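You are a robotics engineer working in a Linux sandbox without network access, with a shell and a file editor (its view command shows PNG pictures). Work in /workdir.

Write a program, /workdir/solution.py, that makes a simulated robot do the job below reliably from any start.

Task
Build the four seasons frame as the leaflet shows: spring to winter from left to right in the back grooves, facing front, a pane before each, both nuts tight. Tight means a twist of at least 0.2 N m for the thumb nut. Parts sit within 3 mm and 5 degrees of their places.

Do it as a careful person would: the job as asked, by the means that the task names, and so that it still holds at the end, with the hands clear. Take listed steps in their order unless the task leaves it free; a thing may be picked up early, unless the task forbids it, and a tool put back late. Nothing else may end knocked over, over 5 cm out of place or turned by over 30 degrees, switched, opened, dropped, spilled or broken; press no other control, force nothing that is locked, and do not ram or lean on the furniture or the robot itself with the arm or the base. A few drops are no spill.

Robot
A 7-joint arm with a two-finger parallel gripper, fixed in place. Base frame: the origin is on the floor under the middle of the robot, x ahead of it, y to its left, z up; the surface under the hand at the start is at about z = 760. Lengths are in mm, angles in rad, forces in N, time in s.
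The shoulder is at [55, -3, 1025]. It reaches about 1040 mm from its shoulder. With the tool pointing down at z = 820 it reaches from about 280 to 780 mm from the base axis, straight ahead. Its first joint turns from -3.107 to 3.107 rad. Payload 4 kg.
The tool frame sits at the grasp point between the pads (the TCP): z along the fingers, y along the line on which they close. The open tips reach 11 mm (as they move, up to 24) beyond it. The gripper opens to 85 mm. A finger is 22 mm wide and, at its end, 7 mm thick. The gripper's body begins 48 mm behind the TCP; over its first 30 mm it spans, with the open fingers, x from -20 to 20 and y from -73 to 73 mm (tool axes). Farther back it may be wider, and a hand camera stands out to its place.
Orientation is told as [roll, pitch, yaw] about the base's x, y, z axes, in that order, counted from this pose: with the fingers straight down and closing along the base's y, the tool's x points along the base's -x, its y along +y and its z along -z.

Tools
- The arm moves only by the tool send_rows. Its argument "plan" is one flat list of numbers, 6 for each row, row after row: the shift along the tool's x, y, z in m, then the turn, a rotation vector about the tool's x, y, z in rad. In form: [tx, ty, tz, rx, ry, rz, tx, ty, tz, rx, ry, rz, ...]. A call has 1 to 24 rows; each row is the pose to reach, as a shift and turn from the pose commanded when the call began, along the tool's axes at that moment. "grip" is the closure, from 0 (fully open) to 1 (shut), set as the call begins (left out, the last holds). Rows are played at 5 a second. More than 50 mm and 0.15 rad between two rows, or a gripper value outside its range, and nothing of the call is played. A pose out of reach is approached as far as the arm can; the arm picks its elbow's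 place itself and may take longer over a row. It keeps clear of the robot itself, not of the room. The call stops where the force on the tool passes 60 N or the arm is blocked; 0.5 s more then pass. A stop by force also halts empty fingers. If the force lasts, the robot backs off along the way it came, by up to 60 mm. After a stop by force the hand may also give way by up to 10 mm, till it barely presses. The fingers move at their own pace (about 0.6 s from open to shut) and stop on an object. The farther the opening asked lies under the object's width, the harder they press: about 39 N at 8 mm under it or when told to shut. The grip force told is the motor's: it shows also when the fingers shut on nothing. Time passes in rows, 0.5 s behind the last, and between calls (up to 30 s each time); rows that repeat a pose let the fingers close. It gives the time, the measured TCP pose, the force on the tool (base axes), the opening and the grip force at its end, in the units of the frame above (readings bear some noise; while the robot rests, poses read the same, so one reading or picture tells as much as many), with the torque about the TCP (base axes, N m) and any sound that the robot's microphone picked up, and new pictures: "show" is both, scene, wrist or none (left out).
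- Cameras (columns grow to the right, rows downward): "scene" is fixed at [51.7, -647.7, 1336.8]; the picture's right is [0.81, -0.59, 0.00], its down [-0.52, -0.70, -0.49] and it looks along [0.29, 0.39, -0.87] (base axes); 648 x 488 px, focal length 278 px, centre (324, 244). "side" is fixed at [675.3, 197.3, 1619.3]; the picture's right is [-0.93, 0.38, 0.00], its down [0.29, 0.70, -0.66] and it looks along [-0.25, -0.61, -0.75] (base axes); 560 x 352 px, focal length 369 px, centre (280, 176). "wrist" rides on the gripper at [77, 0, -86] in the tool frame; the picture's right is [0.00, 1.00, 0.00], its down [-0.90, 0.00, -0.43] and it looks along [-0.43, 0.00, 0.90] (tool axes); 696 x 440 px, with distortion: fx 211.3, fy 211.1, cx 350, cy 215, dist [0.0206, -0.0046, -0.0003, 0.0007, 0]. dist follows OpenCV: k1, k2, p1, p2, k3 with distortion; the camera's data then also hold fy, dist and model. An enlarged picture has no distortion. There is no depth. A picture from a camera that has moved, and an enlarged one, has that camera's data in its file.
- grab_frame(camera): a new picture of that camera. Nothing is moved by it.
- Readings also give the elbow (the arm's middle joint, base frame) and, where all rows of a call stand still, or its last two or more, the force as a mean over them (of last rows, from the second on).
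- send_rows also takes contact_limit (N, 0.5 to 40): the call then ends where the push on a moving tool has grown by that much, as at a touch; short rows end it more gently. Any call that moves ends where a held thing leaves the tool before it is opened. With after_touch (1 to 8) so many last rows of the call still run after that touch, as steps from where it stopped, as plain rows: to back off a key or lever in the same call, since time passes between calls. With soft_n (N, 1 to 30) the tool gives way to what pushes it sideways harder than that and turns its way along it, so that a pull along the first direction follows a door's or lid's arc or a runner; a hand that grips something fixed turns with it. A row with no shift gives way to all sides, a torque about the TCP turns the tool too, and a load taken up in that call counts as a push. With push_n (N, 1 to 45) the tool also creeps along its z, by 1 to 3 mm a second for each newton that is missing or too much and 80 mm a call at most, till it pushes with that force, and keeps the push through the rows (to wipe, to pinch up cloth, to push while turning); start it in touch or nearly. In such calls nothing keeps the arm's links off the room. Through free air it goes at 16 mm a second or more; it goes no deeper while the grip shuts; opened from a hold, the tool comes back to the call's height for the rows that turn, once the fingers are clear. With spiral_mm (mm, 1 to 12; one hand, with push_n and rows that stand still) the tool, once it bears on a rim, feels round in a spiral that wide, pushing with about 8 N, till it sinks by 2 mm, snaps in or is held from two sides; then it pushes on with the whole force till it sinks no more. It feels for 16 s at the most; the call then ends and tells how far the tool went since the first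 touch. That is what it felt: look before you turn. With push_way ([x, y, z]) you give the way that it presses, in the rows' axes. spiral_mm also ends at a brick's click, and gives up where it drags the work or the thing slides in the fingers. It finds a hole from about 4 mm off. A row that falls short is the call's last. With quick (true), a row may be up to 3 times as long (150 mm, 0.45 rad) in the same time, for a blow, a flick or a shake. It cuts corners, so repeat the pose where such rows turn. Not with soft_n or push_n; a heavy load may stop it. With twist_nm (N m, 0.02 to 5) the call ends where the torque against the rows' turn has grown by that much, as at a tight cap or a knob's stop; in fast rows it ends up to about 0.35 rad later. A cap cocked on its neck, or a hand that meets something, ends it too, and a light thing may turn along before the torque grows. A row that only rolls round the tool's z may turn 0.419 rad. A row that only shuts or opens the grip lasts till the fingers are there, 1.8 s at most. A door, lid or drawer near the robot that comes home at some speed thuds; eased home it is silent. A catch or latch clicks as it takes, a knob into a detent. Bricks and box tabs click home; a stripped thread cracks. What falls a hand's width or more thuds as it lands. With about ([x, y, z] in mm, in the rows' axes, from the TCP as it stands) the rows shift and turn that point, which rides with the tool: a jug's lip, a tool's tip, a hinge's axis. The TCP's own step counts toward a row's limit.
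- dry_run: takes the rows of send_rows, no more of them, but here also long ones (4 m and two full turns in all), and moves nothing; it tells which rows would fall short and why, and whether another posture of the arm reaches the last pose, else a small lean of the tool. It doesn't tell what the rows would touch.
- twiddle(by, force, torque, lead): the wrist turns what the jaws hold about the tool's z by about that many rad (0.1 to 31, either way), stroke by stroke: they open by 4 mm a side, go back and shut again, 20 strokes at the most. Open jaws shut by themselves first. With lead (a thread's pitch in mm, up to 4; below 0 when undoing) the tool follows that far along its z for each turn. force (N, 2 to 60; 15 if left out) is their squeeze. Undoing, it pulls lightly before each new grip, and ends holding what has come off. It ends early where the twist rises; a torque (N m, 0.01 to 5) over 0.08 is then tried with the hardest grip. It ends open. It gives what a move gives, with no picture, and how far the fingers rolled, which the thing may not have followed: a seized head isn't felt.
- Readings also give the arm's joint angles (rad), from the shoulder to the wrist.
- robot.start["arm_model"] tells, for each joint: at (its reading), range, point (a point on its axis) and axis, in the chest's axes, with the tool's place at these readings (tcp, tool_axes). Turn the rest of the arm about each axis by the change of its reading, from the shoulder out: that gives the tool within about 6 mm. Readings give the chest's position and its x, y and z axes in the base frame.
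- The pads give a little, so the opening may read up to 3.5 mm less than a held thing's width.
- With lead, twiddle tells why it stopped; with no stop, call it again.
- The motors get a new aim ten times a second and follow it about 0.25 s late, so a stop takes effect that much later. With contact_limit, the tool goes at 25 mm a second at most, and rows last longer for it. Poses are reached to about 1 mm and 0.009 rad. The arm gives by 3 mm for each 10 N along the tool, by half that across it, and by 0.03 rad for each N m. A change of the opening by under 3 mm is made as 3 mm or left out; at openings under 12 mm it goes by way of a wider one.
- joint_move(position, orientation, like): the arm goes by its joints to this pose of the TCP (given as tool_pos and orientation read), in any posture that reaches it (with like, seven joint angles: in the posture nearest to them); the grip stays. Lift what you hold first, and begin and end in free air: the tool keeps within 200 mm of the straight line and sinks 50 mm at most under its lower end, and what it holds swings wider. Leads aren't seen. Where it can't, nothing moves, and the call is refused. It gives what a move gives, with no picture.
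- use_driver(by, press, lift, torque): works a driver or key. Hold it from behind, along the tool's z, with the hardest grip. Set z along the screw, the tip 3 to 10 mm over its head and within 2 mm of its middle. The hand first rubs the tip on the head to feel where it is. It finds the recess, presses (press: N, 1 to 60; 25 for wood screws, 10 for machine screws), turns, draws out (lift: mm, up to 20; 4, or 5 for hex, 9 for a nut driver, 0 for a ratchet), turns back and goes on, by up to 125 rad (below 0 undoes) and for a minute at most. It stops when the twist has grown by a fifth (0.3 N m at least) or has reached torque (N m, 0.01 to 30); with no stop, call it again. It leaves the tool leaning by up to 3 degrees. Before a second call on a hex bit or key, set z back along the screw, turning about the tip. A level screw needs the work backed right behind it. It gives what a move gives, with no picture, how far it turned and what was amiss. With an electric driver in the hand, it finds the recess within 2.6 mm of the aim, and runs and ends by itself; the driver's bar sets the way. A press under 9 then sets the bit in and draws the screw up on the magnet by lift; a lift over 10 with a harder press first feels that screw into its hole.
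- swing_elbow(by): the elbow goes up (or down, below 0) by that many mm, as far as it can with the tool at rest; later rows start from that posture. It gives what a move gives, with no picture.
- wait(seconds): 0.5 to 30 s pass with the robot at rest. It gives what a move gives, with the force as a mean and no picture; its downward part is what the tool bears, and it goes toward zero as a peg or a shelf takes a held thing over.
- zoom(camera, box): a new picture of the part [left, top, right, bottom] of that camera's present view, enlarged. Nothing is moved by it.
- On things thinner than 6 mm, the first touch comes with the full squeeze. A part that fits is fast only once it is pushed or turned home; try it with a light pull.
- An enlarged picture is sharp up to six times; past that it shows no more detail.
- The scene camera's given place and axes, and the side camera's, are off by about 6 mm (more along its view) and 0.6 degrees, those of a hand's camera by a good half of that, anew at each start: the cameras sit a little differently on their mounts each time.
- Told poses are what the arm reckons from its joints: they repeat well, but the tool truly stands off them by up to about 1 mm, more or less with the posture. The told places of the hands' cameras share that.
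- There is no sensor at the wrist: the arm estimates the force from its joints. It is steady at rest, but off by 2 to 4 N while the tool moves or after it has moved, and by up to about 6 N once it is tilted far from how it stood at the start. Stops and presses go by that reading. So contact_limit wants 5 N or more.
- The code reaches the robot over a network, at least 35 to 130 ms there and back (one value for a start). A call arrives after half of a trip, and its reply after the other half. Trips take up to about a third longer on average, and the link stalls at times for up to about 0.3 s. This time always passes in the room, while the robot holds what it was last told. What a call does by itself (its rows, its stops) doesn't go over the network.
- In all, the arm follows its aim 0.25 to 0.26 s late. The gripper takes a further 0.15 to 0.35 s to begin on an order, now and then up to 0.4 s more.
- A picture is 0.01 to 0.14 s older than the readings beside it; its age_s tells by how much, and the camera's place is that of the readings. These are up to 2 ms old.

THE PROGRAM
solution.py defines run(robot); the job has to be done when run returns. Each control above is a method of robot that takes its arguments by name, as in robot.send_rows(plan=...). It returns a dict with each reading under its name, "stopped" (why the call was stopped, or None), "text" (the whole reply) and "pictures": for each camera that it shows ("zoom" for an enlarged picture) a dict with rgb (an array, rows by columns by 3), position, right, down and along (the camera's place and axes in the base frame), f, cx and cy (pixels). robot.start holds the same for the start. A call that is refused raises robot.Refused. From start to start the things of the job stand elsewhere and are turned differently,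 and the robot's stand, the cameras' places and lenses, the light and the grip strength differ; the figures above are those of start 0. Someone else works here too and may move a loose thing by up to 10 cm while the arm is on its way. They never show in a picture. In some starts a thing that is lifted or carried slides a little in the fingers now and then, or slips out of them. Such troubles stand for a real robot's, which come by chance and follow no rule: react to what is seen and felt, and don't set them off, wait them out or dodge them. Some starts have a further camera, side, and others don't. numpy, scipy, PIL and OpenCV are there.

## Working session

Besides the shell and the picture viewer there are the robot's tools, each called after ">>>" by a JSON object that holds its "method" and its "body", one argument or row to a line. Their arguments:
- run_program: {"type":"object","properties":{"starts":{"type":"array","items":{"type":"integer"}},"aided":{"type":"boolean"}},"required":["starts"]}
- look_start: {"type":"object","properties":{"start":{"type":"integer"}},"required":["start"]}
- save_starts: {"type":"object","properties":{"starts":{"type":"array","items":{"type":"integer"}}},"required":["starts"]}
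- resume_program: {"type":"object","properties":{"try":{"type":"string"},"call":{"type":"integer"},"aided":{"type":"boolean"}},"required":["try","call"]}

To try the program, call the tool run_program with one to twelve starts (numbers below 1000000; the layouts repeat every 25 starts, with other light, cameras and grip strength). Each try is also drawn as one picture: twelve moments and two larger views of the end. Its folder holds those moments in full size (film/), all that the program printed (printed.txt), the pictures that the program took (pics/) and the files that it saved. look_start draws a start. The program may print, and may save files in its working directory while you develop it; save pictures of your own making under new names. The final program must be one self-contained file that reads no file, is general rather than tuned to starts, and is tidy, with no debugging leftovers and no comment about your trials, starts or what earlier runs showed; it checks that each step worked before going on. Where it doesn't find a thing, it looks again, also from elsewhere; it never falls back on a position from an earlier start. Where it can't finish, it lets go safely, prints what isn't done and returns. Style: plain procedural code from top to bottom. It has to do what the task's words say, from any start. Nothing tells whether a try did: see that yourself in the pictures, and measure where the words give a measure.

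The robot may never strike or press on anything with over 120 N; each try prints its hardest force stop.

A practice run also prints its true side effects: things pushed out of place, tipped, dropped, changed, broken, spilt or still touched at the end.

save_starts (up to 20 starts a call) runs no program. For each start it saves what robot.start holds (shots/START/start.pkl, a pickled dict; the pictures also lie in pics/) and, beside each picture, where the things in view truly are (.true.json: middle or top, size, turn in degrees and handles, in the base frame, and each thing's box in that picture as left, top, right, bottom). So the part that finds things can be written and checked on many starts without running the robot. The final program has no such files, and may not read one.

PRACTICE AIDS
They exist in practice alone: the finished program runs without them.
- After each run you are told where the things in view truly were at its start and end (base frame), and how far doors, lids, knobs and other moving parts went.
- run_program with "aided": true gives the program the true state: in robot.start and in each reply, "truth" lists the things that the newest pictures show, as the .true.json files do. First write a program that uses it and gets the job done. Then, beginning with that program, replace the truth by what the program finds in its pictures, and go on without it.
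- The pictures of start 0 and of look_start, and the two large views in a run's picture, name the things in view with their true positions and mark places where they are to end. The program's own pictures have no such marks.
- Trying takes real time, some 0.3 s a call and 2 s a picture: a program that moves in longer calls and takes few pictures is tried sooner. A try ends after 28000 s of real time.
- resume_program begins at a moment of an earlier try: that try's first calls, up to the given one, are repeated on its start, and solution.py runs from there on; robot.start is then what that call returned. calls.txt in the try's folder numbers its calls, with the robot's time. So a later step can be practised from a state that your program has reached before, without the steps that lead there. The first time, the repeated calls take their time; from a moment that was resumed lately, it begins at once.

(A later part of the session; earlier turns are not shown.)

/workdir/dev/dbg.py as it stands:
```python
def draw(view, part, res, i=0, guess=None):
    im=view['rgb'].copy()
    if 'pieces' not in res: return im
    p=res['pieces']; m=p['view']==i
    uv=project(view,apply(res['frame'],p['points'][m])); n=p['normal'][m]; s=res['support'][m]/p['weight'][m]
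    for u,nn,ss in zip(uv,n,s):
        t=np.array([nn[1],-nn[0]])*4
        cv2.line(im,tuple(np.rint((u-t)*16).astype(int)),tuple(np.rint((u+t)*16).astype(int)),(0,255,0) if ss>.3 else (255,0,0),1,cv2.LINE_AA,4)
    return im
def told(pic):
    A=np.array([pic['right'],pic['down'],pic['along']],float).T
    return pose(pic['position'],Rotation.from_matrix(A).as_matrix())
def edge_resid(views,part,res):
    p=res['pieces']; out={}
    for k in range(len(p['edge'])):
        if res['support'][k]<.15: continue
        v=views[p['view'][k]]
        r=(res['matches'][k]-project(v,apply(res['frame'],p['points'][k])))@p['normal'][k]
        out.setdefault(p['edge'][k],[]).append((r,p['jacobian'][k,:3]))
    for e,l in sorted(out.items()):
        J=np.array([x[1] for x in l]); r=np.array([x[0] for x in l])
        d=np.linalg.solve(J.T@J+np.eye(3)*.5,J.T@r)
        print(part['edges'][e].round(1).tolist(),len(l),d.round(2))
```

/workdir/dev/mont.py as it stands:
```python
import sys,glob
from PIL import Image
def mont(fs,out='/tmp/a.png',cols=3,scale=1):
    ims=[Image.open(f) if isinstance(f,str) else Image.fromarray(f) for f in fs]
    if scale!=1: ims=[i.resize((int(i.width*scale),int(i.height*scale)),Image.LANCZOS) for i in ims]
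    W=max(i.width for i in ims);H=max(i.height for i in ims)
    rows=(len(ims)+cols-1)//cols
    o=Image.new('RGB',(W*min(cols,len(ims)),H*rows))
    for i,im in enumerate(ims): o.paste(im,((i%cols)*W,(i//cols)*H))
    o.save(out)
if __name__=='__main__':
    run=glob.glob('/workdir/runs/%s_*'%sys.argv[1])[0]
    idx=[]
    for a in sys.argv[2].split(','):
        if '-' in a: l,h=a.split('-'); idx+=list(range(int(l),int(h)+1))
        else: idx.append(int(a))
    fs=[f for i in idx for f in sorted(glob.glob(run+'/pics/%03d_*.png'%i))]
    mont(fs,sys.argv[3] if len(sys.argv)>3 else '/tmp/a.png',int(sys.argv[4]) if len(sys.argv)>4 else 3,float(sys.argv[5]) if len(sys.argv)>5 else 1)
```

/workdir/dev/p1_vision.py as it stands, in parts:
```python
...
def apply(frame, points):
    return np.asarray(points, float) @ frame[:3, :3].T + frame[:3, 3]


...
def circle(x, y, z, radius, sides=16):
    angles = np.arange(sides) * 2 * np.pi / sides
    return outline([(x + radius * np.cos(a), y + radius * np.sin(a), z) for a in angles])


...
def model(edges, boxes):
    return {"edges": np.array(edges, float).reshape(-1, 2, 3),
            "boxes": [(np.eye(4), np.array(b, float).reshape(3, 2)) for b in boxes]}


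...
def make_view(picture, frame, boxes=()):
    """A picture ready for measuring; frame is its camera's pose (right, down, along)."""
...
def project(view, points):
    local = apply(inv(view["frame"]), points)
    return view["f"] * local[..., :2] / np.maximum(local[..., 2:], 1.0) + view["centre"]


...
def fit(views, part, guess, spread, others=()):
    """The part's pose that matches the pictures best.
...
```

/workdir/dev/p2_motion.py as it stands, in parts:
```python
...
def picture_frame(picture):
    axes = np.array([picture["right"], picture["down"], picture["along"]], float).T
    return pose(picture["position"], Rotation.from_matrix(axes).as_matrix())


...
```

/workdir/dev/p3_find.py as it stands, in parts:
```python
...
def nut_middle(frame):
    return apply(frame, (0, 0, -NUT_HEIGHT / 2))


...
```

>>> {"method": "run_program", "body": {
  "starts": [0,6,12,19,13,31]
}}

```text
start 0: the program ran to its end; ended at 56 s after 31 calls; force stops 0; side effects: none; picture: runs/012_start0/film.png
truly, at the start (base frame, mm): frame post middle [259.0, -594.0, 821.0], turned -126.0 degrees; frame post middle [315.0, -634.0, 821.0], turned -126.0 degrees; frame post middle [370.0, -674.0, 821.0], turned -126.0 degrees; spring picture middle [655.0, -279.0, 811.0], turned -137.0 degrees; clear pane middle [636.0, -117.0, 811.0], turned -137.0 degrees; summer picture middle [565.0, -182.0, 811.0], turned -137.0 degrees; clear pane middle [680.0, -165.0, 811.0], turned -137.0 degrees; autumn picture middle [699.0, -327.0, 811.0], turned -137.0 degrees; clear pane middle [725.0, -214.0, 811.0], turned -137.0 degrees; winter picture middle [610.0, -230.0, 811.0], turned -137.0 degrees; clear pane middle [770.0, -262.0, 811.0], turned -137.0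 degrees; top rail middle [219.0, -701.0, 781.0], turned -36.0 degrees; thumb nut middle [234.0, -513.0, 771.0], turned -8.0 degrees; thumb nut middle [203.0, -580.0, 774.0], turned 97.0 degrees; frame post board middle [252.0, -656.0, 772.0], turned -126.0 degrees; frame base middle [470.0, -435.0, 824.0], turned -135.0 degrees
truly, at the end (base frame, mm): frame post middle [259.0, -594.0, 821.0], turned -126.0 degrees; frame post middle [315.0, -634.0, 821.0], turned -126.0 degrees; frame post middle [370.0, -674.0, 821.0], turned -126.0 degrees; spring picture middle [655.0, -279.0, 811.0], turned -137.0 degrees; clear pane middle [636.0, -117.0, 811.0], turned -137.0 degrees; summer picture middle [565.0, -182.0, 811.0], turned -137.0 degrees; clear pane middle [680.0, -165.0, 811.0], turned -137.0 degrees; autumn picture middle [699.0, -327.0, 811.0], turned -137.0 degrees; clear pane middle [725.0, -214.0, 811.0], turned -137.0 degrees; winter picture middle [610.0, -230.0, 811.0], turned -137.0 degrees; clear pane middle [770.0, -262.0, 811.0], turned -137.0 degrees; top rail middle [219.0, -701.0, 781.0], turned -36.0 degrees; thumb nut middle [234.0, -513.0, 771.0], turned -8.0 degrees; thumb nut middle [203.0, -580.0, 774.0], turned 97.0 degrees; picture board middle [668.0, -223.0, 772.0], turned -137.0 degrees; frame base middle [475.0, -430.0, 824.0], turned -134.0 degrees
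  fit001 find_assembly q=0.16 n=233 [ 249.5 -648.9  767.9] yaw 53.8 lean 0.4 d [-3.4 -1.5 -0.1  0.1  0.4 -0.2]
  fit002 find_assembly q=0.62 n=221 [ 248.2 -651.1  767.3] yaw -126.1 lean 0.2 d [ 5.9  1.8 -0.7 -0.2  0.1 -0.1]
  # spots [([202.0, -580.0], 0.89), ([234.0, -505.0], 0.74), ([457.0, -487.0], 0.34), ([391.0, -517.0], 0.25), ([595.0, -371.0], 0.24)]
  fit003 match_nut 0.1s q=0.75 n=48 [ 203.1 -576.2  786.7] yaw 0.0 lean 0.6 d [ 0.9  3.5 13.7  0.6  0.2 -0. ]
  fit004 match_nut 1.6s q=0.51 n=49 [ 237.3 -505.   777. ] yaw -7.8 lean 49.2 d [  3.6  -0.3   4.  -39.   30.1   3.2]
  fit005 match_nut 1.8s q=0.63 n=31 [ 454.7 -487.5  773.4] yaw -14.8 lean 54.0 d [ -2.5  -0.8   0.4 -38.   38.4  -0.2]
  fit006 match_nut 2.0s q=0.62 n=41 [ 384.9 -508.7  774.1] yaw 27.3 lean 89.9 d [ -6.3   8.    1.1 -73.5 -52.3 -12.6]
  fit007 match_nut 1.8s q=0.54 n=43 [ 588.5 -364.5  773.1] yaw 61.3 lean 107.1 d [ -6.7   6.7   0.1 -75.8 -75.7  -0.1]
  fit008 match_nut 3.1s q=0.49 n=95 [ 202.8 -576.6  782.9] yaw -1.0 lean 8.4 d [-0.2 -0.5  2.8  8.3  0.4 -1.1]
NUT (array([ 202.8, -575.7,  776.5]), 8)
  fit009 match_nut 3.5s q=0.44 n=97 [ 236.9 -504.7  775.9] yaw -9.0 lean 48.8 d [  2.5   4.3   3.1 -38.9  29.5   1.7]
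NUT (array([ 234. , -508.7,  771.6]), 49)
  fit010 match_nut 4.3s q=0.55 n=80 [ 455.3 -494.2  774.8] yaw 53.0 lean 98.3 d [ 4.4 -3.   5.2 69.6 69.4 -0.1]
NUT (array([ 450.8, -489.6,  775.7]), 98)
  fit011 match_nut 3.9s q=0.26 n=93 [ 393.5 -520.5  775.2] yaw 59.8 lean 90.8 d [ 5.6 -6.1  1.2 55.4 72.2 10. ]
NUT None
  fit012 match_nut 3.3s q=0.41 n=78 [ 584.  -362.   772.6] yaw 36.9 lean 81.0 d [ -8.9   6.9  -2.4 -56.8 -57.8   0.6]
NUT (array([ 588.6, -366.5,  771.6]), 81)

start 6: the program ran to its end; ended at 56 s after 31 calls; force stops 0; side effects: none; picture: runs/012_start6/film.png
truly, at the start (base frame, mm): frame post middle [273.0, -546.0, 821.0], turned -133.0 degrees; frame post middle [323.0, -593.0, 821.0], turned -133.0 degrees; frame post middle [372.0, -639.0, 821.0], turned -133.0 degrees; spring picture middle [631.0, -265.0, 811.0], turned -132.0 degrees; clear pane middle [598.0, -105.0, 811.0], turned -132.0 degrees; summer picture middle [533.0, -176.0, 811.0], turned -132.0 degrees; clear pane middle [647.0, -149.0, 811.0], turned -132.0 degrees; autumn picture middle [679.0, -309.0, 811.0], turned -132.0 degrees; clear pane middle [696.0, -194.0, 811.0], turned -132.0 degrees; winter picture middle [582.0, -220.0, 811.0], turned -132.0 degrees; clear pane middle [744.0, -238.0, 811.0], turned -132.0 degrees; top rail middle [219.0, -646.0, 781.0], turned -43.0 degrees; thumb nut middle [240.0, -444.0, 772.0], turned 150.0 degrees; thumb nut middle [169.0, -512.0, 774.0], turned -167.0 degrees; picture board middle [640.0, -208.0, 772.0], turned -132.0 degrees; frame base middle [435.0, -400.0, 824.0], turned -135.0 degrees
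truly, at the end (base frame, mm): frame post middle [273.0, -546.0, 821.0], turned -133.0 degrees; frame post middle [323.0, -593.0, 821.0], turned -133.0 degrees; frame post middle [372.0, -639.0, 821.0], turned -133.0 degrees; spring picture middle [631.0, -265.0, 811.0], turned -132.0 degrees; clear pane middle [598.0, -105.0, 811.0], turned -132.0 degrees; summer picture middle [533.0, -176.0, 811.0], turned -132.0 degrees; clear pane middle [647.0, -149.0, 811.0], turned -132.0 degrees; autumn picture middle [679.0, -309.0, 811.0], turned -132.0 degrees; clear pane middle [696.0, -194.0, 811.0], turned -132.0 degrees; winter picture middle [582.0, -220.0, 811.0], turned -132.0 degrees; clear pane middle [744.0, -238.0, 811.0], turned -132.0 degrees; top rail middle [219.0, -646.0, 781.0], turned -43.0 degrees; thumb nut middle [240.0, -444.0, 772.0], turned 150.0 degrees; thumb nut middle [169.0, -512.0, 774.0], turned -167.0 degrees; frame post board middle [257.0, -606.0, 772.0], turned -133.0 degrees; frame base middle [435.0, -400.0, 824.0], turned -135.0 degrees
  fit001 find_assembly q=0.15 n=255 [ 262.3 -601.8  769.7] yaw 46.2 lean 0.2 d [-2.1  0.3  1.7  0.1  0.2  0.2]
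  fit002 find_assembly q=0.55 n=241 [ 260.6 -603.3  768.2] yaw -133.6 lean 0.5 d [ 4.3 -0.4  0.2  0.4  0.2  0.4]
  # spots [([172.0, -508.0], 0.99), ([244.0, -442.0], 0.79), ([403.0, -458.0], 0.55), ([360.0, -482.0], 0.24), ([337.0, -593.0], 0.17)]
  fit003 match_nut 0.1s q=0.66 n=48 [ 173.8 -509.4  784.3] yaw 2.8 lean 12.3 d [ 1.8 -1.9 11.3  9.5  7.9  2.1]
  fit004 match_nut 2.0s q=0.52 n=47 [ 249.  -438.6  777.4] yaw -20.6 lean 58.9 d [  5.    2.9   4.4 -38.5  44.6  -2.2]
  fit005 match_nut 1.7s q=0.48 n=43 [ 407.2 -462.3  776.8] yaw 26.4 lean 89.2 d [ 4.2 -4.3  3.8 75.1 48.4 -9. ]
  fit006 match_nut 1.8s q=0.64 n=43 [ 367.5 -495.4  774. ] yaw 21.3 lean 89.6 d [  8.  -13.4   1.   76.1  48.1 -16.7]
  fit007 match_nut 1.2s q=0.62 n=42 [ 337.1 -600.9  776.7] yaw -26.6 lean 89.8 d [  0.1  -7.9   3.7  86.5 -25.5 -16.1]
  fit008 match_nut 3.3s q=0.45 n=96 [ 173.1 -509.7  784.7] yaw 0.0 lean 0.4 d [ 0.2 -1.3  6.7  0.2  0.3 -0. ]
NUT (array([ 173.1, -509.7,  778.2]), 0)
  fit009 match_nut 3.8s q=0.46 n=97 [ 247.7 -437.7  777.2] yaw -20.5 lean 58.4 d [  3.    4.5   3.2 -37.9  44.5  -2.4]
NUT (array([ 243.4, -441.2,  773.8]), 58)
  fit010 match_nut 4.1s q=0.44 n=97 [ 415.3 -467.9  777.7] yaw 49.4 lean 94.2 d [ 11.  -11.4   1.1  66.4  66.9  -0.1]
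NUT (array([ 410.7, -463.4,  778.2]), 94)
  fit011 match_nut 3.7s q=0.31 n=81 [ 368.5 -493.8  776.5] yaw 38.6 lean 83.6 d [  3.5  -4.5   2.6 -59.2 -59.1  -0. ]
NUT None
  fit012 match_nut 3.5s q=0.15 n=98 [ 338.8 -596.1  777.4] yaw 38.8 lean 84.0 d [-1.1 -1.   0.7 59.6 59.2 -0.2]
NUT None

start 12: the program ran to its end; ended at 38 s after 21 calls; force stops 0; side effects: none; picture: runs/012_start12/film.png
truly, at the start (base frame, mm): frame post middle [255.0, -630.0, 821.0], turned -139.0 degrees; frame post middle [300.0, -681.0, 821.0], turned -139.0 degrees; frame post middle [345.0, -732.0, 821.0], turned -139.0 degrees; spring picture middle [602.0, -319.0, 811.0], turned -141.0 degrees; clear pane middle [593.0, -156.0, 811.0], turned -141.0 degrees; summer picture middle [519.0, -217.0, 811.0], turned -141.0 degrees; clear pane middle [635.0, -207.0, 811.0], turned -141.0 degrees; autumn picture middle [644.0, -370.0, 811.0], turned -141.0 degrees; clear pane middle [677.0, -258.0, 811.0], turned -141.0 degrees; winter picture middle [560.0, -268.0, 811.0], turned -141.0 degrees; clear pane middle [718.0, -310.0, 811.0], turned -141.0 degrees; top rail middle [192.0, -726.0, 781.0], turned -49.0 degrees; thumb nut middle [250.0, -529.0, 766.0], turned 140.0 degrees; thumb nut middle [210.0, -606.0, 774.0], turned 28.0 degrees; frame base middle [435.0, -470.0, 824.0], turned -135.0 degrees; frame post board middle [233.0, -689.0, 772.0], turned -139.0 degrees
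truly, at the end (base frame, mm): frame post middle [255.0, -630.0, 821.0], turned -139.0 degrees; frame post middle [300.0, -681.0, 821.0], turned -139.0 degrees; frame post middle [345.0, -732.0, 821.0], turned -139.0 degrees; spring picture middle [602.0, -319.0, 811.0], turned -141.0 degrees; clear pane middle [593.0, -156.0, 811.0], turned -141.0 degrees; summer picture middle [519.0, -217.0, 811.0], turned -141.0 degrees; clear pane middle [635.0, -207.0, 811.0], turned -141.0 degrees; autumn picture middle [644.0, -370.0, 811.0], turned -141.0 degrees; clear pane middle [677.0, -258.0, 811.0], turned -141.0 degrees; winter picture middle [560.0, -268.0, 811.0], turned -141.0 degrees; clear pane middle [718.0, -310.0, 811.0], turned -141.0 degrees; top rail middle [192.0, -726.0, 781.0], turned -49.0 degrees; thumb nut middle [250.0, -529.0, 766.0], turned 140.0 degrees; thumb nut middle [210.0, -606.0, 774.0], turned 28.0 degrees; frame base middle [435.0, -470.0, 824.0], turned -135.0 degrees; frame post board middle [233.0, -689.0, 772.0], turned -139.0 degrees
  fit001 find_assembly q=0.15 n=265 [ 237.3 -683.5  763.2] yaw 41.5 lean 0.2 d [-3.4 -1.9 -4.8  0.1  0.2 -0.5]
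  fit002 find_assembly q=0.49 n=235 [ 235.3 -686.5  760.6] yaw -138.5 lean 0.3 d [ 6.8  2.8 -7.4 -0.   0.3 -0.5]
  # spots [([212.0, -606.0], 0.91), ([400.0, -528.0], 0.41), ([352.0, -553.0], 0.24)]
  fit003 match_nut 0.1s q=0.73 n=47 [ 211.4 -602.8  781.1] yaw -0.0 lean 0.7 d [-0.1  2.9  8.1  0.7 -0.   0. ]
  fit004 match_nut 1.8s q=0.58 n=42 [ 410.8 -538.   775.9] yaw 31.2 lean 76.5 d [ 10.3 -10.3   2.9  54.5  53.7  -0.5]
  fit005 match_nut 1.7s q=0.64 n=43 [ 360.4 -565.9  774.2] yaw 22.7 lean 89.8 d [  7.9 -12.7   1.2  75.7  49.1 -15.9]
  fit006 match_nut 3.2s q=0.50 n=95 [ 210.9 -601.1  776.1] yaw -0.8 lean 6.1 d [-0.4  1.6  1.5  6.   1.1 -0.8]
NUT (array([ 210.8, -600.4,  769.6]), 6)
  fit007 match_nut 3.9s q=0.38 n=91 [ 410.4 -536.8  777. ] yaw 51.1 lean 96.2 d [ 4.  -3.4  2.6 68.1 68.1 -0.2]
NUT None
  fit008 match_nut 3.8s q=0.21 n=84 [ 356.5 -563.4  774.8] yaw 31.1 lean 98.4 d [-1.4 -3.5  0.7 95.5 27.1 22.5]
NUT None

start 19: the program ran to its end; ended at 62 s after 32 calls; force stops 0; side effects: none; picture: runs/012_start19/film.png
truly, at the start (base frame, mm): frame post middle [315.0, -580.0, 821.0], turned -124.0 degrees; frame post middle [372.0, -618.0, 821.0], turned -124.0 degrees; frame post middle [428.0, -656.0, 821.0], turned -124.0 degrees; spring picture middle [670.0, -248.0, 811.0], turned -139.0 degrees; clear pane middle [655.0, -86.0, 811.0], turned -139.0 degrees; summer picture middle [583.0, -149.0, 811.0], turned -139.0 degrees; clear pane middle [699.0, -135.0, 811.0], turned -139.0 degrees; autumn picture middle [713.0, -298.0, 811.0], turned -139.0 degrees; clear pane middle [742.0, -185.0, 811.0], turned -139.0 degrees; winter picture middle [626.0, -199.0, 811.0], turned -139.0 degrees; clear pane middle [785.0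, -235.0, 811.0], turned -139.0 degrees; top rail middle [279.0, -688.0, 781.0], turned -34.0 degrees; thumb nut middle [266.0, -429.0, 766.0], turned 68.0 degrees; thumb nut middle [224.0, -576.0, 774.0], turned -124.0 degrees; picture board middle [685.0, -193.0, 772.0], turned -139.0 degrees
truly, at the end (base frame, mm): frame post middle [315.0, -580.0, 821.0], turned -124.0 degrees; frame post middle [372.0, -618.0, 821.0], turned -124.0 degrees; frame post middle [428.0, -656.0, 821.0], turned -124.0 degrees; spring picture middle [670.0, -248.0, 811.0], turned -139.0 degrees; clear pane middle [655.0, -86.0, 811.0], turned -139.0 degrees; summer picture middle [583.0, -149.0, 811.0], turned -139.0 degrees; clear pane middle [699.0, -135.0, 811.0], turned -139.0 degrees; autumn picture middle [713.0, -298.0, 811.0], turned -139.0 degrees; clear pane middle [742.0, -185.0, 811.0], turned -139.0 degrees; winter picture middle [626.0, -199.0, 811.0], turned -139.0 degrees; clear pane middle [785.0, -235.0, 811.0], turned -139.0 degrees; top rail middle [279.0, -688.0, 781.0], turned -34.0 degrees; thumb nut middle [266.0, -429.0, 766.0], turned 68.0 degrees; thumb nut middle [224.0, -576.0, 774.0], turned -124.0 degrees; frame post board middle [310.0, -643.0, 772.0], turned -124.0 degrees; frame base middle [506.0, -400.0, 824.0], turned -135.0 degrees
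  fit001 find_assembly q=0.20 n=228 [ 309.9 -636.4  771.3] yaw 56.6 lean 0.2 d [-1.7 -0.   3.3 -0.   0.2  0.6]
  fit002 find_assembly q=0.64 n=220 [ 309.1 -638.4  770.3] yaw -123.4 lean 0.2 d [3.8 0.5 2.3 0.  0.2 0.6]
  # spots [([220.0, -573.0], 0.99), ([486.0, -430.0], 0.6), ([262.0, -420.0], 0.57), ([424.0, -475.0], 0.29), ([267.0, -768.0], 0.16), ([390.0, -619.0], 0.15)]
  fit003 match_nut 0.1s q=0.76 n=48 [ 223.9 -571.6  789.1] yaw 2.5 lean 10.0 d [ 3.7  1.3 16.1  6.5  7.6  2. ]
  fit004 match_nut 1.6s q=0.55 n=43 [ 484.2 -427.2  774.1] yaw 36.8 lean 90.0 d [-1.5  3.2  1.1 68.5 58.6 -5.9]
  fit005 match_nut 1.8s q=0.54 n=49 [ 263.7 -426.3  780.8] yaw 0.0 lean 0.3 d [ 1.5 -6.4  7.8  0.3  0.1  0. ]
  fit006 match_nut 1.5s q=0.65 n=41 [ 433.4 -487.5  774. ] yaw 31.6 lean 89.9 d [  9.2 -12.1   1.   71.2  55.1  -9.6]
  fit007 match_nut 1.6s q=0.29 n=43 [ 272.1 -770.   777.7] yaw 17.6 lean 78.4 d [ 5.4 -2.1  4.7 20.1 75.9 -9.8]
  fit008 match_nut 1.7s q=0.59 n=41 [ 390.9 -624.7  777.1] yaw -16.9 lean 90.0 d [  1.2  -5.3   4.1  88.7 -16.2 -10.3]
  fit009 match_nut 2.8s q=0.45 n=96 [ 224.1 -572.   786. ] yaw 0.4 lean 6.3 d [ 1.  -1.1  3.4  6.1  1.3  0.3]
NUT (array([ 223.9, -571.3,  779.6]), 6)
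NUT None
  fit011 match_nut 3.7s q=0.45 n=96 [ 264.9 -425.8  779.3] yaw 1.6 lean 5.5 d [1.2 0.5 5.  3.4 4.3 1.5]
NUT (array([ 264.4, -425.4,  772.8]), 5)
  fit012 match_nut 4.1s q=0.27 n=92 [ 431.  -491.3  778.9] yaw 31.7 lean 94.5 d [ 1.  -9.3  4.9 91.4 27.2 22.9]
NUT None
  fit013 match_nut 3.4s q=0.21 n=92 [ 393.7 -619.1  780.2] yaw 36.7 lean 98.3 d [  1.   -0.5   3.1  79.   58.9 -12.2]
NUT None

start 13: the program ran to its end; ended at 45 s after 26 calls; force stops 0; side effects: none; picture: runs/012_start13/film.png
truly, at the start (base frame, mm): frame post middle [255.0, -639.0, 821.0], turned -127.0 degrees; frame post middle [310.0, -680.0, 821.0], turned -127.0 degrees; frame post middle [364.0, -721.0, 821.0], turned -127.0 degrees; spring picture middle [611.0, -327.0, 811.0], turned -137.0 degrees; clear pane middle [592.0, -165.0, 811.0], turned -137.0 degrees; summer picture middle [521.0, -231.0, 811.0], turned -137.0 degrees; clear pane middle [637.0, -214.0, 811.0], turned -137.0 degrees; autumn picture middle [656.0, -376.0, 811.0], turned -137.0 degrees; clear pane middle [681.0, -262.0, 811.0], turned -137.0 degrees; winter picture middle [566.0, -279.0, 811.0], turned -137.0 degrees; clear pane middle [726.0, -310.0, 811.0], turned -137.0 degrees; top rail middle [213.0, -744.0, 781.0], turned -37.0 degrees; thumb nut middle [202.0, -580.0, 774.0], turned -127.0 degrees; thumb nut middle [183.0, -619.0, 774.0], turned 32.0 degrees; frame post board middle [246.0, -701.0, 772.0], turned -127.0 degrees
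truly, at the end (base frame, mm): frame post middle [255.0, -639.0, 821.0], turned -127.0 degrees; frame post middle [310.0, -680.0, 821.0], turned -127.0 degrees; frame post middle [364.0, -721.0, 821.0], turned -127.0 degrees; spring picture middle [611.0, -327.0, 811.0], turned -137.0 degrees; clear pane middle [592.0, -165.0, 811.0], turned -137.0 degrees; summer picture middle [521.0, -231.0, 811.0], turned -137.0 degrees; clear pane middle [637.0, -214.0, 811.0], turned -137.0 degrees; autumn picture middle [656.0, -376.0, 811.0], turned -137.0 degrees; clear pane middle [681.0, -262.0, 811.0], turned -137.0 degrees; winter picture middle [566.0, -279.0, 811.0], turned -137.0 degrees; clear pane middle [726.0, -310.0, 811.0], turned -137.0 degrees; top rail middle [213.0, -744.0, 781.0], turned -37.0 degrees; thumb nut middle [202.0, -580.0, 774.0], turned -127.0 degrees; thumb nut middle [183.0, -619.0, 774.0], turned 32.0 degrees; frame post board middle [246.0, -701.0, 772.0], turned -127.0 degrees; frame base middle [435.0, -470.0, 824.0], turned -135.0 degrees
  fit001 find_assembly q=0.15 n=275 [ 245.9 -696.7  769.2] yaw 52.5 lean 0.4 d [-3.1  0.5  1.2 -0.2 -0.3  0.5]
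  fit002 find_assembly q=0.59 n=260 [ 246.2 -696.6  769.8] yaw -127.5 lean 0.3 d [ 2.8 -0.4  1.8  0.   0.3  0.5]
  # spots [([184.0, -615.0], 1.13), ([412.0, -518.0], 0.4), ([358.0, -552.0], 0.2), ([198.0, -578.0], 0.15)]
  fit003 match_nut 0.1s q=0.78 n=48 [ 186.4 -617.4  790.4] yaw 1.2 lean 8.7 d [ 2.1 -2.  17.4  7.9  3.8  1. ]
  fit004 match_nut 1.8s q=0.51 n=42 [ 416.5 -522.3  776.8] yaw 30.9 lean 89.3 d [ 4.2 -4.4  3.8 72.3 52.6 -7.2]
  fit005 match_nut 1.8s q=0.64 n=41 [ 367.  -565.1  774.1] yaw 27.0 lean 89.8 d [  8.7 -12.7   1.1  73.5  52.  -12.8]
  fit006 match_nut 0.2s q=0.68 n=48 [ 205.6 -578.3  785.6] yaw -2.1 lean 13.4 d [ 7.8 -0.4 12.6 12.3  5.3 -2.7]
  fit007 match_nut 2.8s q=0.44 n=96 [ 185.5 -617.9  784.2] yaw 0.0 lean 0.6 d [-0.5 -1.3  0.2  0.5  0.4 -0. ]
NUT (array([ 185.5, -617.8,  777.7]), 1)
  fit008 match_nut 3.8s q=0.48 n=70 [ 423.8 -529.8  771. ] yaw 50.3 lean 95.7 d [ 10.7 -13.1  -5.7  67.9  67.4  -0.2]
NUT (array([ 419.3, -525.2,  771.7]), 96)
  fit009 match_nut 4.0s q=0.22 n=79 [ 362.4 -558.5  775.8] yaw -149.7 lean 90.2 d [ -1.7   0.8   1.8 -17.  -89.1 -17.3]
NUT None
  fit010 match_nut 3.4s q=0.44 n=95 [ 204.5 -578.7  783.5] yaw -0.8 lean 8.0 d [-0.5 -1.8  4.3  7.7  2.1 -1. ]
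NUT (array([ 204.3, -577.8,  777.1]), 8)

start 31: the program ran to its end; ended at 49 s after 26 calls; force stops 0; side effects: none; picture: runs/012_start31/film.png
truly, at the start (base frame, mm): frame post middle [273.0, -546.0, 821.0], turned -133.0 degrees; frame post middle [323.0, -593.0, 821.0], turned -133.0 degrees; frame post middle [372.0, -639.0, 821.0], turned -133.0 degrees; spring picture middle [631.0, -265.0, 811.0], turned -132.0 degrees; clear pane middle [598.0, -105.0, 811.0], turned -132.0 degrees; summer picture middle [533.0, -176.0, 811.0], turned -132.0 degrees; clear pane middle [647.0, -149.0, 811.0], turned -132.0 degrees; autumn picture middle [679.0, -309.0, 811.0], turned -132.0 degrees; clear pane middle [696.0, -194.0, 811.0], turned -132.0 degrees; winter picture middle [582.0, -220.0, 811.0], turned -132.0 degrees; clear pane middle [744.0, -238.0, 811.0], turned -132.0 degrees; top rail middle [219.0, -646.0, 781.0], turned -43.0 degrees; thumb nut middle [240.0, -444.0, 772.0], turned 150.0 degrees; thumb nut middle [169.0, -512.0, 774.0], turned -167.0 degrees; picture board middle [640.0, -208.0, 772.0], turned -132.0 degrees
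truly, at the end (base frame, mm): frame post middle [273.0, -546.0, 821.0], turned -133.0 degrees; frame post middle [323.0, -593.0, 821.0], turned -133.0 degrees; frame post middle [372.0, -639.0, 821.0], turned -133.0 degrees; spring picture middle [631.0, -265.0, 811.0], turned -132.0 degrees; clear pane middle [598.0, -105.0, 811.0], turned -132.0 degrees; summer picture middle [533.0, -176.0, 811.0], turned -132.0 degrees; clear pane middle [647.0, -149.0, 811.0], turned -132.0 degrees; autumn picture middle [679.0, -309.0, 811.0], turned -132.0 degrees; clear pane middle [696.0, -194.0, 811.0], turned -132.0 degrees; winter picture middle [582.0, -220.0, 811.0], turned -132.0 degrees; clear pane middle [744.0, -238.0, 811.0], turned -132.0 degrees; top rail middle [219.0, -646.0, 781.0], turned -43.0 degrees; thumb nut middle [240.0, -444.0, 772.0], turned 150.0 degrees; thumb nut middle [169.0, -512.0, 774.0], turned -167.0 degrees; frame base middle [435.0, -400.0, 824.0], turned -135.0 degrees; frame post board middle [257.0, -606.0, 772.0], turned -133.0 degrees
  fit001 find_assembly q=0.14 n=255 [ 263.6 -599.9  772. ] yaw 46.7 lean 0.1 d [-0.3  0.4  4.   0.1  0.1  0.7]
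  fit002 find_assembly q=0.49 n=242 [ 262.4 -601.6  770.7] yaw -133.2 lean 0.3 d [ 2.3 -0.1  2.7  0.1  0.3  0.8]
  # spots [([174.0, -507.0], 0.96), ([245.0, -439.0], 0.76), ([406.0, -457.0], 0.44), ([362.0, -481.0], 0.19)]
  fit003 match_nut 1.6s q=0.65 n=48 [ 175.3 -509.6  787.3] yaw 2.4 lean 11.9 d [ 0.8 -2.8 14.3  9.2  7.5  1.8]
  fit004 match_nut 1.9s q=0.49 n=47 [ 250.3 -437.   776.8] yaw -20.4 lean 58.7 d [  5.3   2.3   3.8 -38.4  44.4  -2.2]
  fit005 match_nut 1.9s q=0.47 n=43 [ 409.6 -461.6  777. ] yaw 26.2 lean 89.1 d [ 4.1 -4.3  4.  74.9 48.6 -9.7]
  fit006 match_nut 1.3s q=0.63 n=43 [ 369.9 -494.1  774. ] yaw 20.8 lean 89.8 d [  7.9 -12.8   1.   76.6  47.8 -17.2]
  fit007 match_nut 3.2s q=0.49 n=94 [ 175.2 -510.9  786.7] yaw 0.9 lean 5.0 d [ 0.7 -2.3  5.8  4.8  1.2  0.8]
NUT (array([ 175. , -510.3,  780.2]), 5)
  fit008 match_nut 4.0s q=0.48 n=97 [ 250.3 -438.5  780.1] yaw -20.4 lean 58.5 d [  4.2   2.    6.7 -38.   44.4  -2.3]
NUT (array([ 246. , -442.1,  776.7]), 58)
  fit009 match_nut 4.3s q=0.50 n=72 [ 416.  -466.3  776. ] yaw 51.3 lean 96.3 d [  9.3 -10.4  -0.9  68.   68.1   0.1]
NUT (array([ 411.4, -461.7,  776.7]), 96)
  fit010 match_nut 3.3s q=0.26 n=73 [ 366.7 -490.7  774.9] yaw 24.6 lean 82.9 d [ -0.9  -2.6   0.9 -66.4 -49.7  -9.4]
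NUT None
```

```bash
cd /workdir && ls runs/012_start12/pics | head -20; python3 - <<'E'
import sys; sys.path.insert(0,'dev')
from mont import mont
import glob
def pic(r,k): return sorted(glob.glob(f'runs/{r}/pics/*_zoom.png'))[k]
mont([pic('012_start12',2),pic('012_start13',2),pic('012_start6',2),'runs/012_start0/fit008_0.jpg','runs/012_start0/fit008_1.jpg','runs/012_start0/fit009_0.jpg','runs/012_start0/fit009_1.jpg','runs/012_start19/fit011_0.jpg','runs/012_start13/fit003_0.jpg'],'/tmp/a.png',3,1)
E
```

```text
000_scene.json
000_scene.png
000_side.json
000_side.png
000_wrist.json
000_wrist.png
004_zoom.json
004_zoom.png
005_zoom.json
005_zoom.png
008_zoom.json
008_zoom.png
009_zoom.json
009_zoom.png
010_zoom.json
010_zoom.png
011_zoom.json
011_zoom.png
014_zoom.json
014_zoom.png
```

View /tmp/a.png

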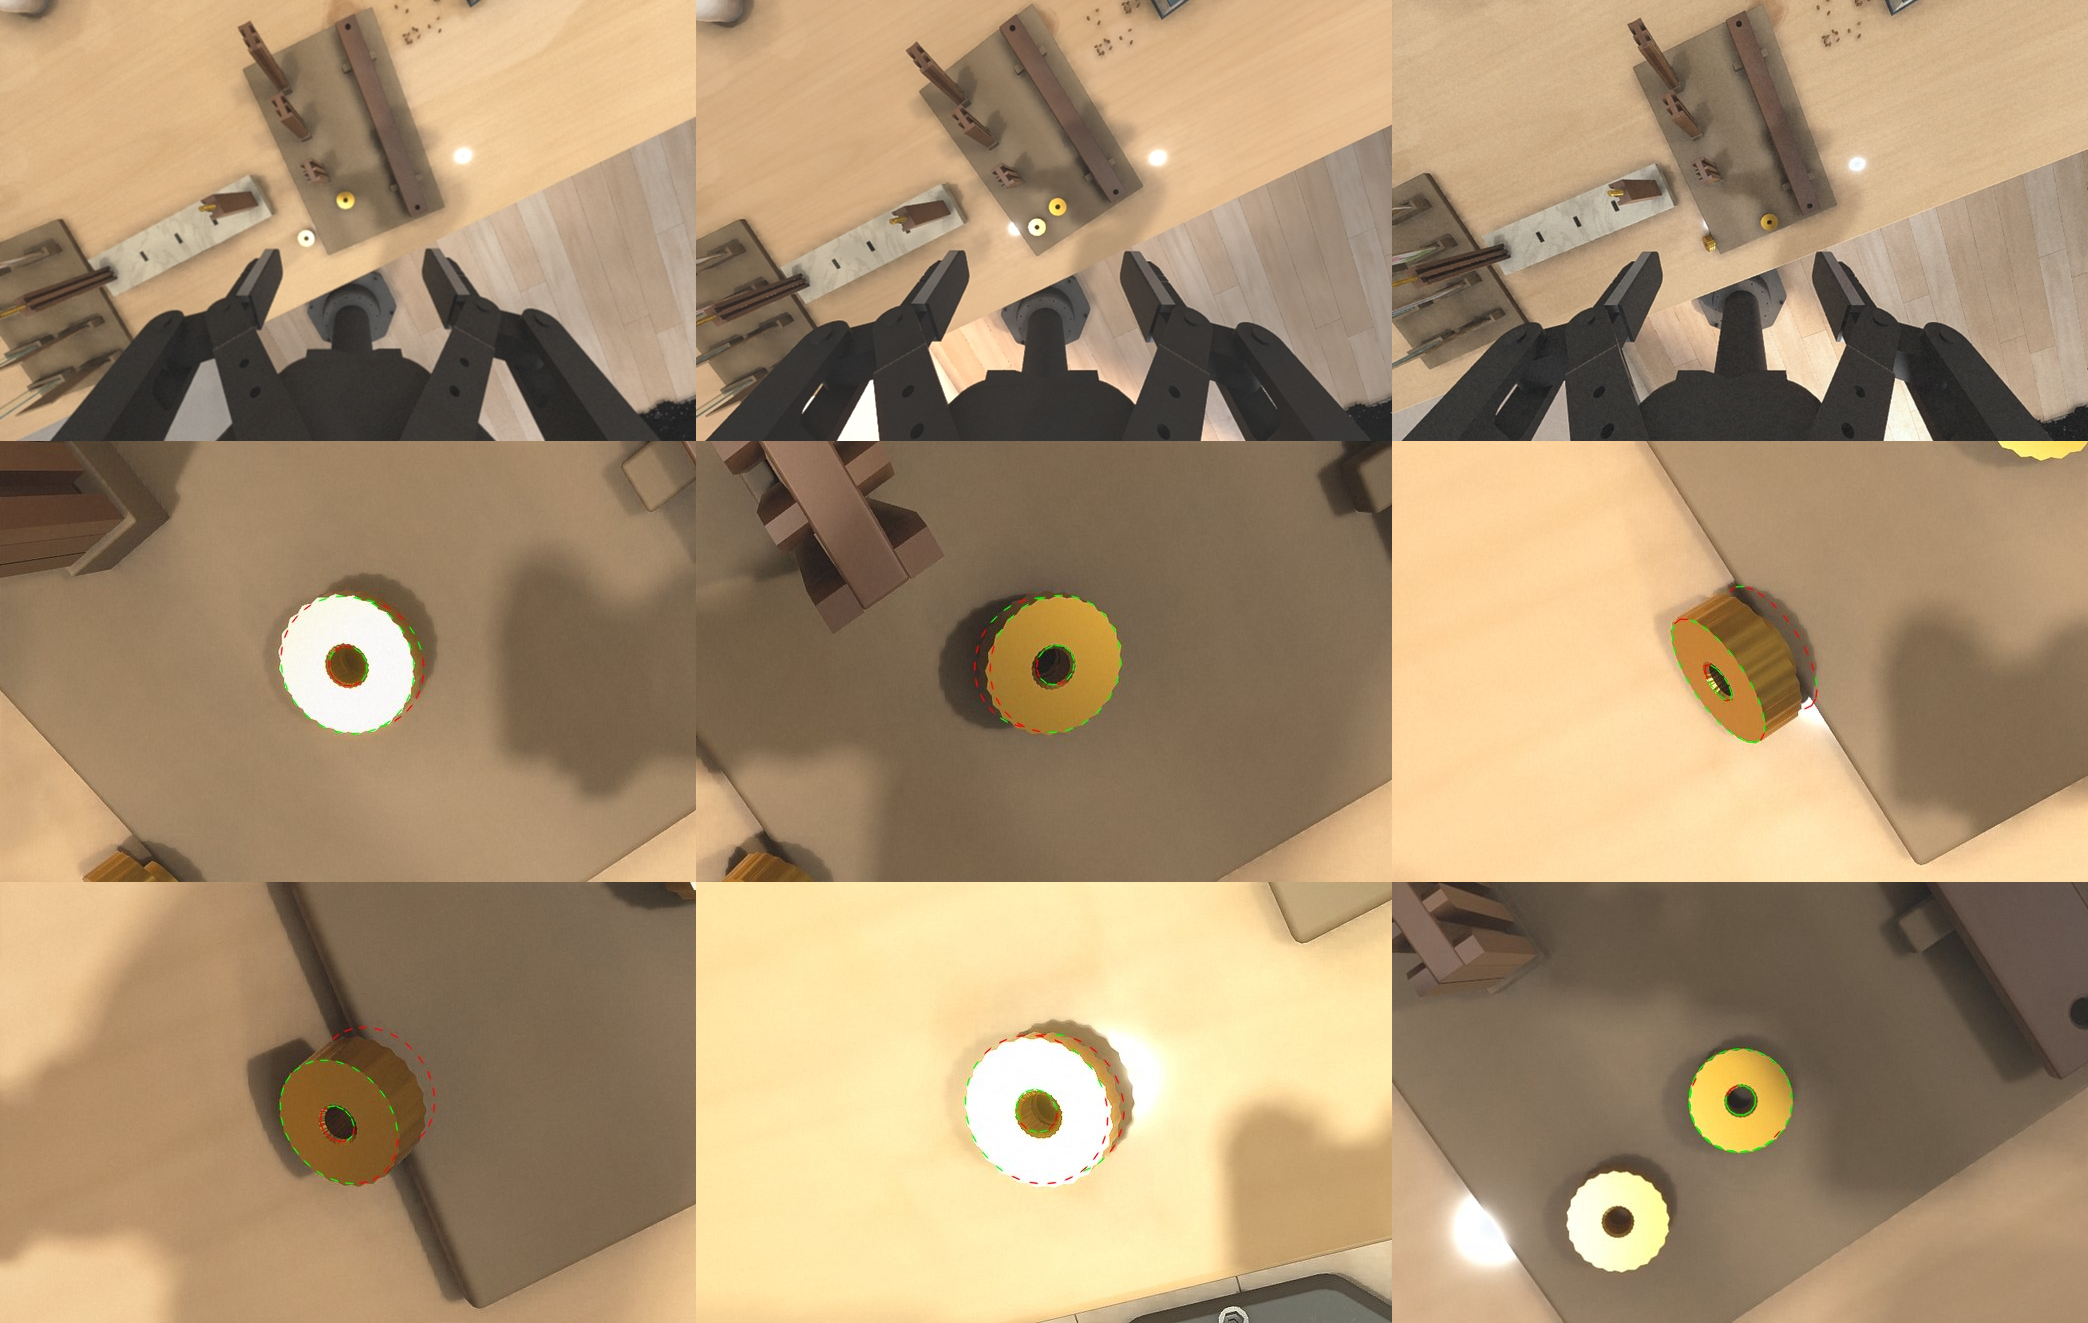

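```bash
cd /workdir && cat > dev/off.py <<'E'
import sys,pickle,glob,time
sys.path.insert(0,'/workdir/dev')
src=''.join(open('/workdir/dev/'+f).read() for f in ('p0_head.py','p1_vision.py','p2_motion.py','p3_find.py','p4_job.py','dbg.py'))
exec(src)
from mont import mont
np.set_printoptions(suppress=True,linewidth=200)
def debug(*a): print('  #',*a)
def load(run,n):
    d=pickle.load(open(glob.glob('/workdir/runs/%s*/fit%03d.pkl'%(run,n))[0],'rb'))
    vs=[]
    for v in d['views']:
        rgb=cv2.imdecode(v['png'],1)
        w=make_view(dict(rgb=rgb,f=v['f'],cx=v['centre'][0]+.5,cy=v['centre'][1]+.5),v['frame'],v['boxes']); vs.append(w)
    d['views']=vs
    return d
def load_pic(path):
    import json
    j=json.load(open(path[:-4]+'.json')); j['rgb']=cv2.imread(path)[...,::-1].copy()
    return make_view(j,picture_frame(j))
E
python3 - <<'E'
exec(open('/workdir/dev/off.py').read())
ims=[]
for run,n in (('012_start0',9),('012_start6',9),('012_start31',8)):
    d=load(run,n)
    for v in d['views']:
        m=model(circle(0,0,0,12.6,24)+circle(0,0,0,3.7,12),[])
        r=fit([v],m,d['frame'],(1,1,1,.05,.05,0))
        im=cv2.resize(v['rgb'],None,fx=2,fy=2,interpolation=cv2.INTER_CUBIC)
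        for z,R,c in ((0,12.6,(0,255,0)),(-9,12.6,(0,255,255)),(-13,7,(255,0,255)),(0,3.7,(0,255,0))):
            for e in circle(0,0,z,R,40):
                p=(project(v,apply(r['frame'],e[0]))+.5)*2-.5
                cv2.circle(im,tuple(np.rint(p).astype(int)),1,c,-1)
        c=(project(v,nut_middle(r['frame']))*2).astype(int)
        ims.append(im[c[1]-220:c[1]+220,c[0]-220:c[0]+220])
mont(ims,'/tmp/a.png',3)
E
```

```text
(no output)
```

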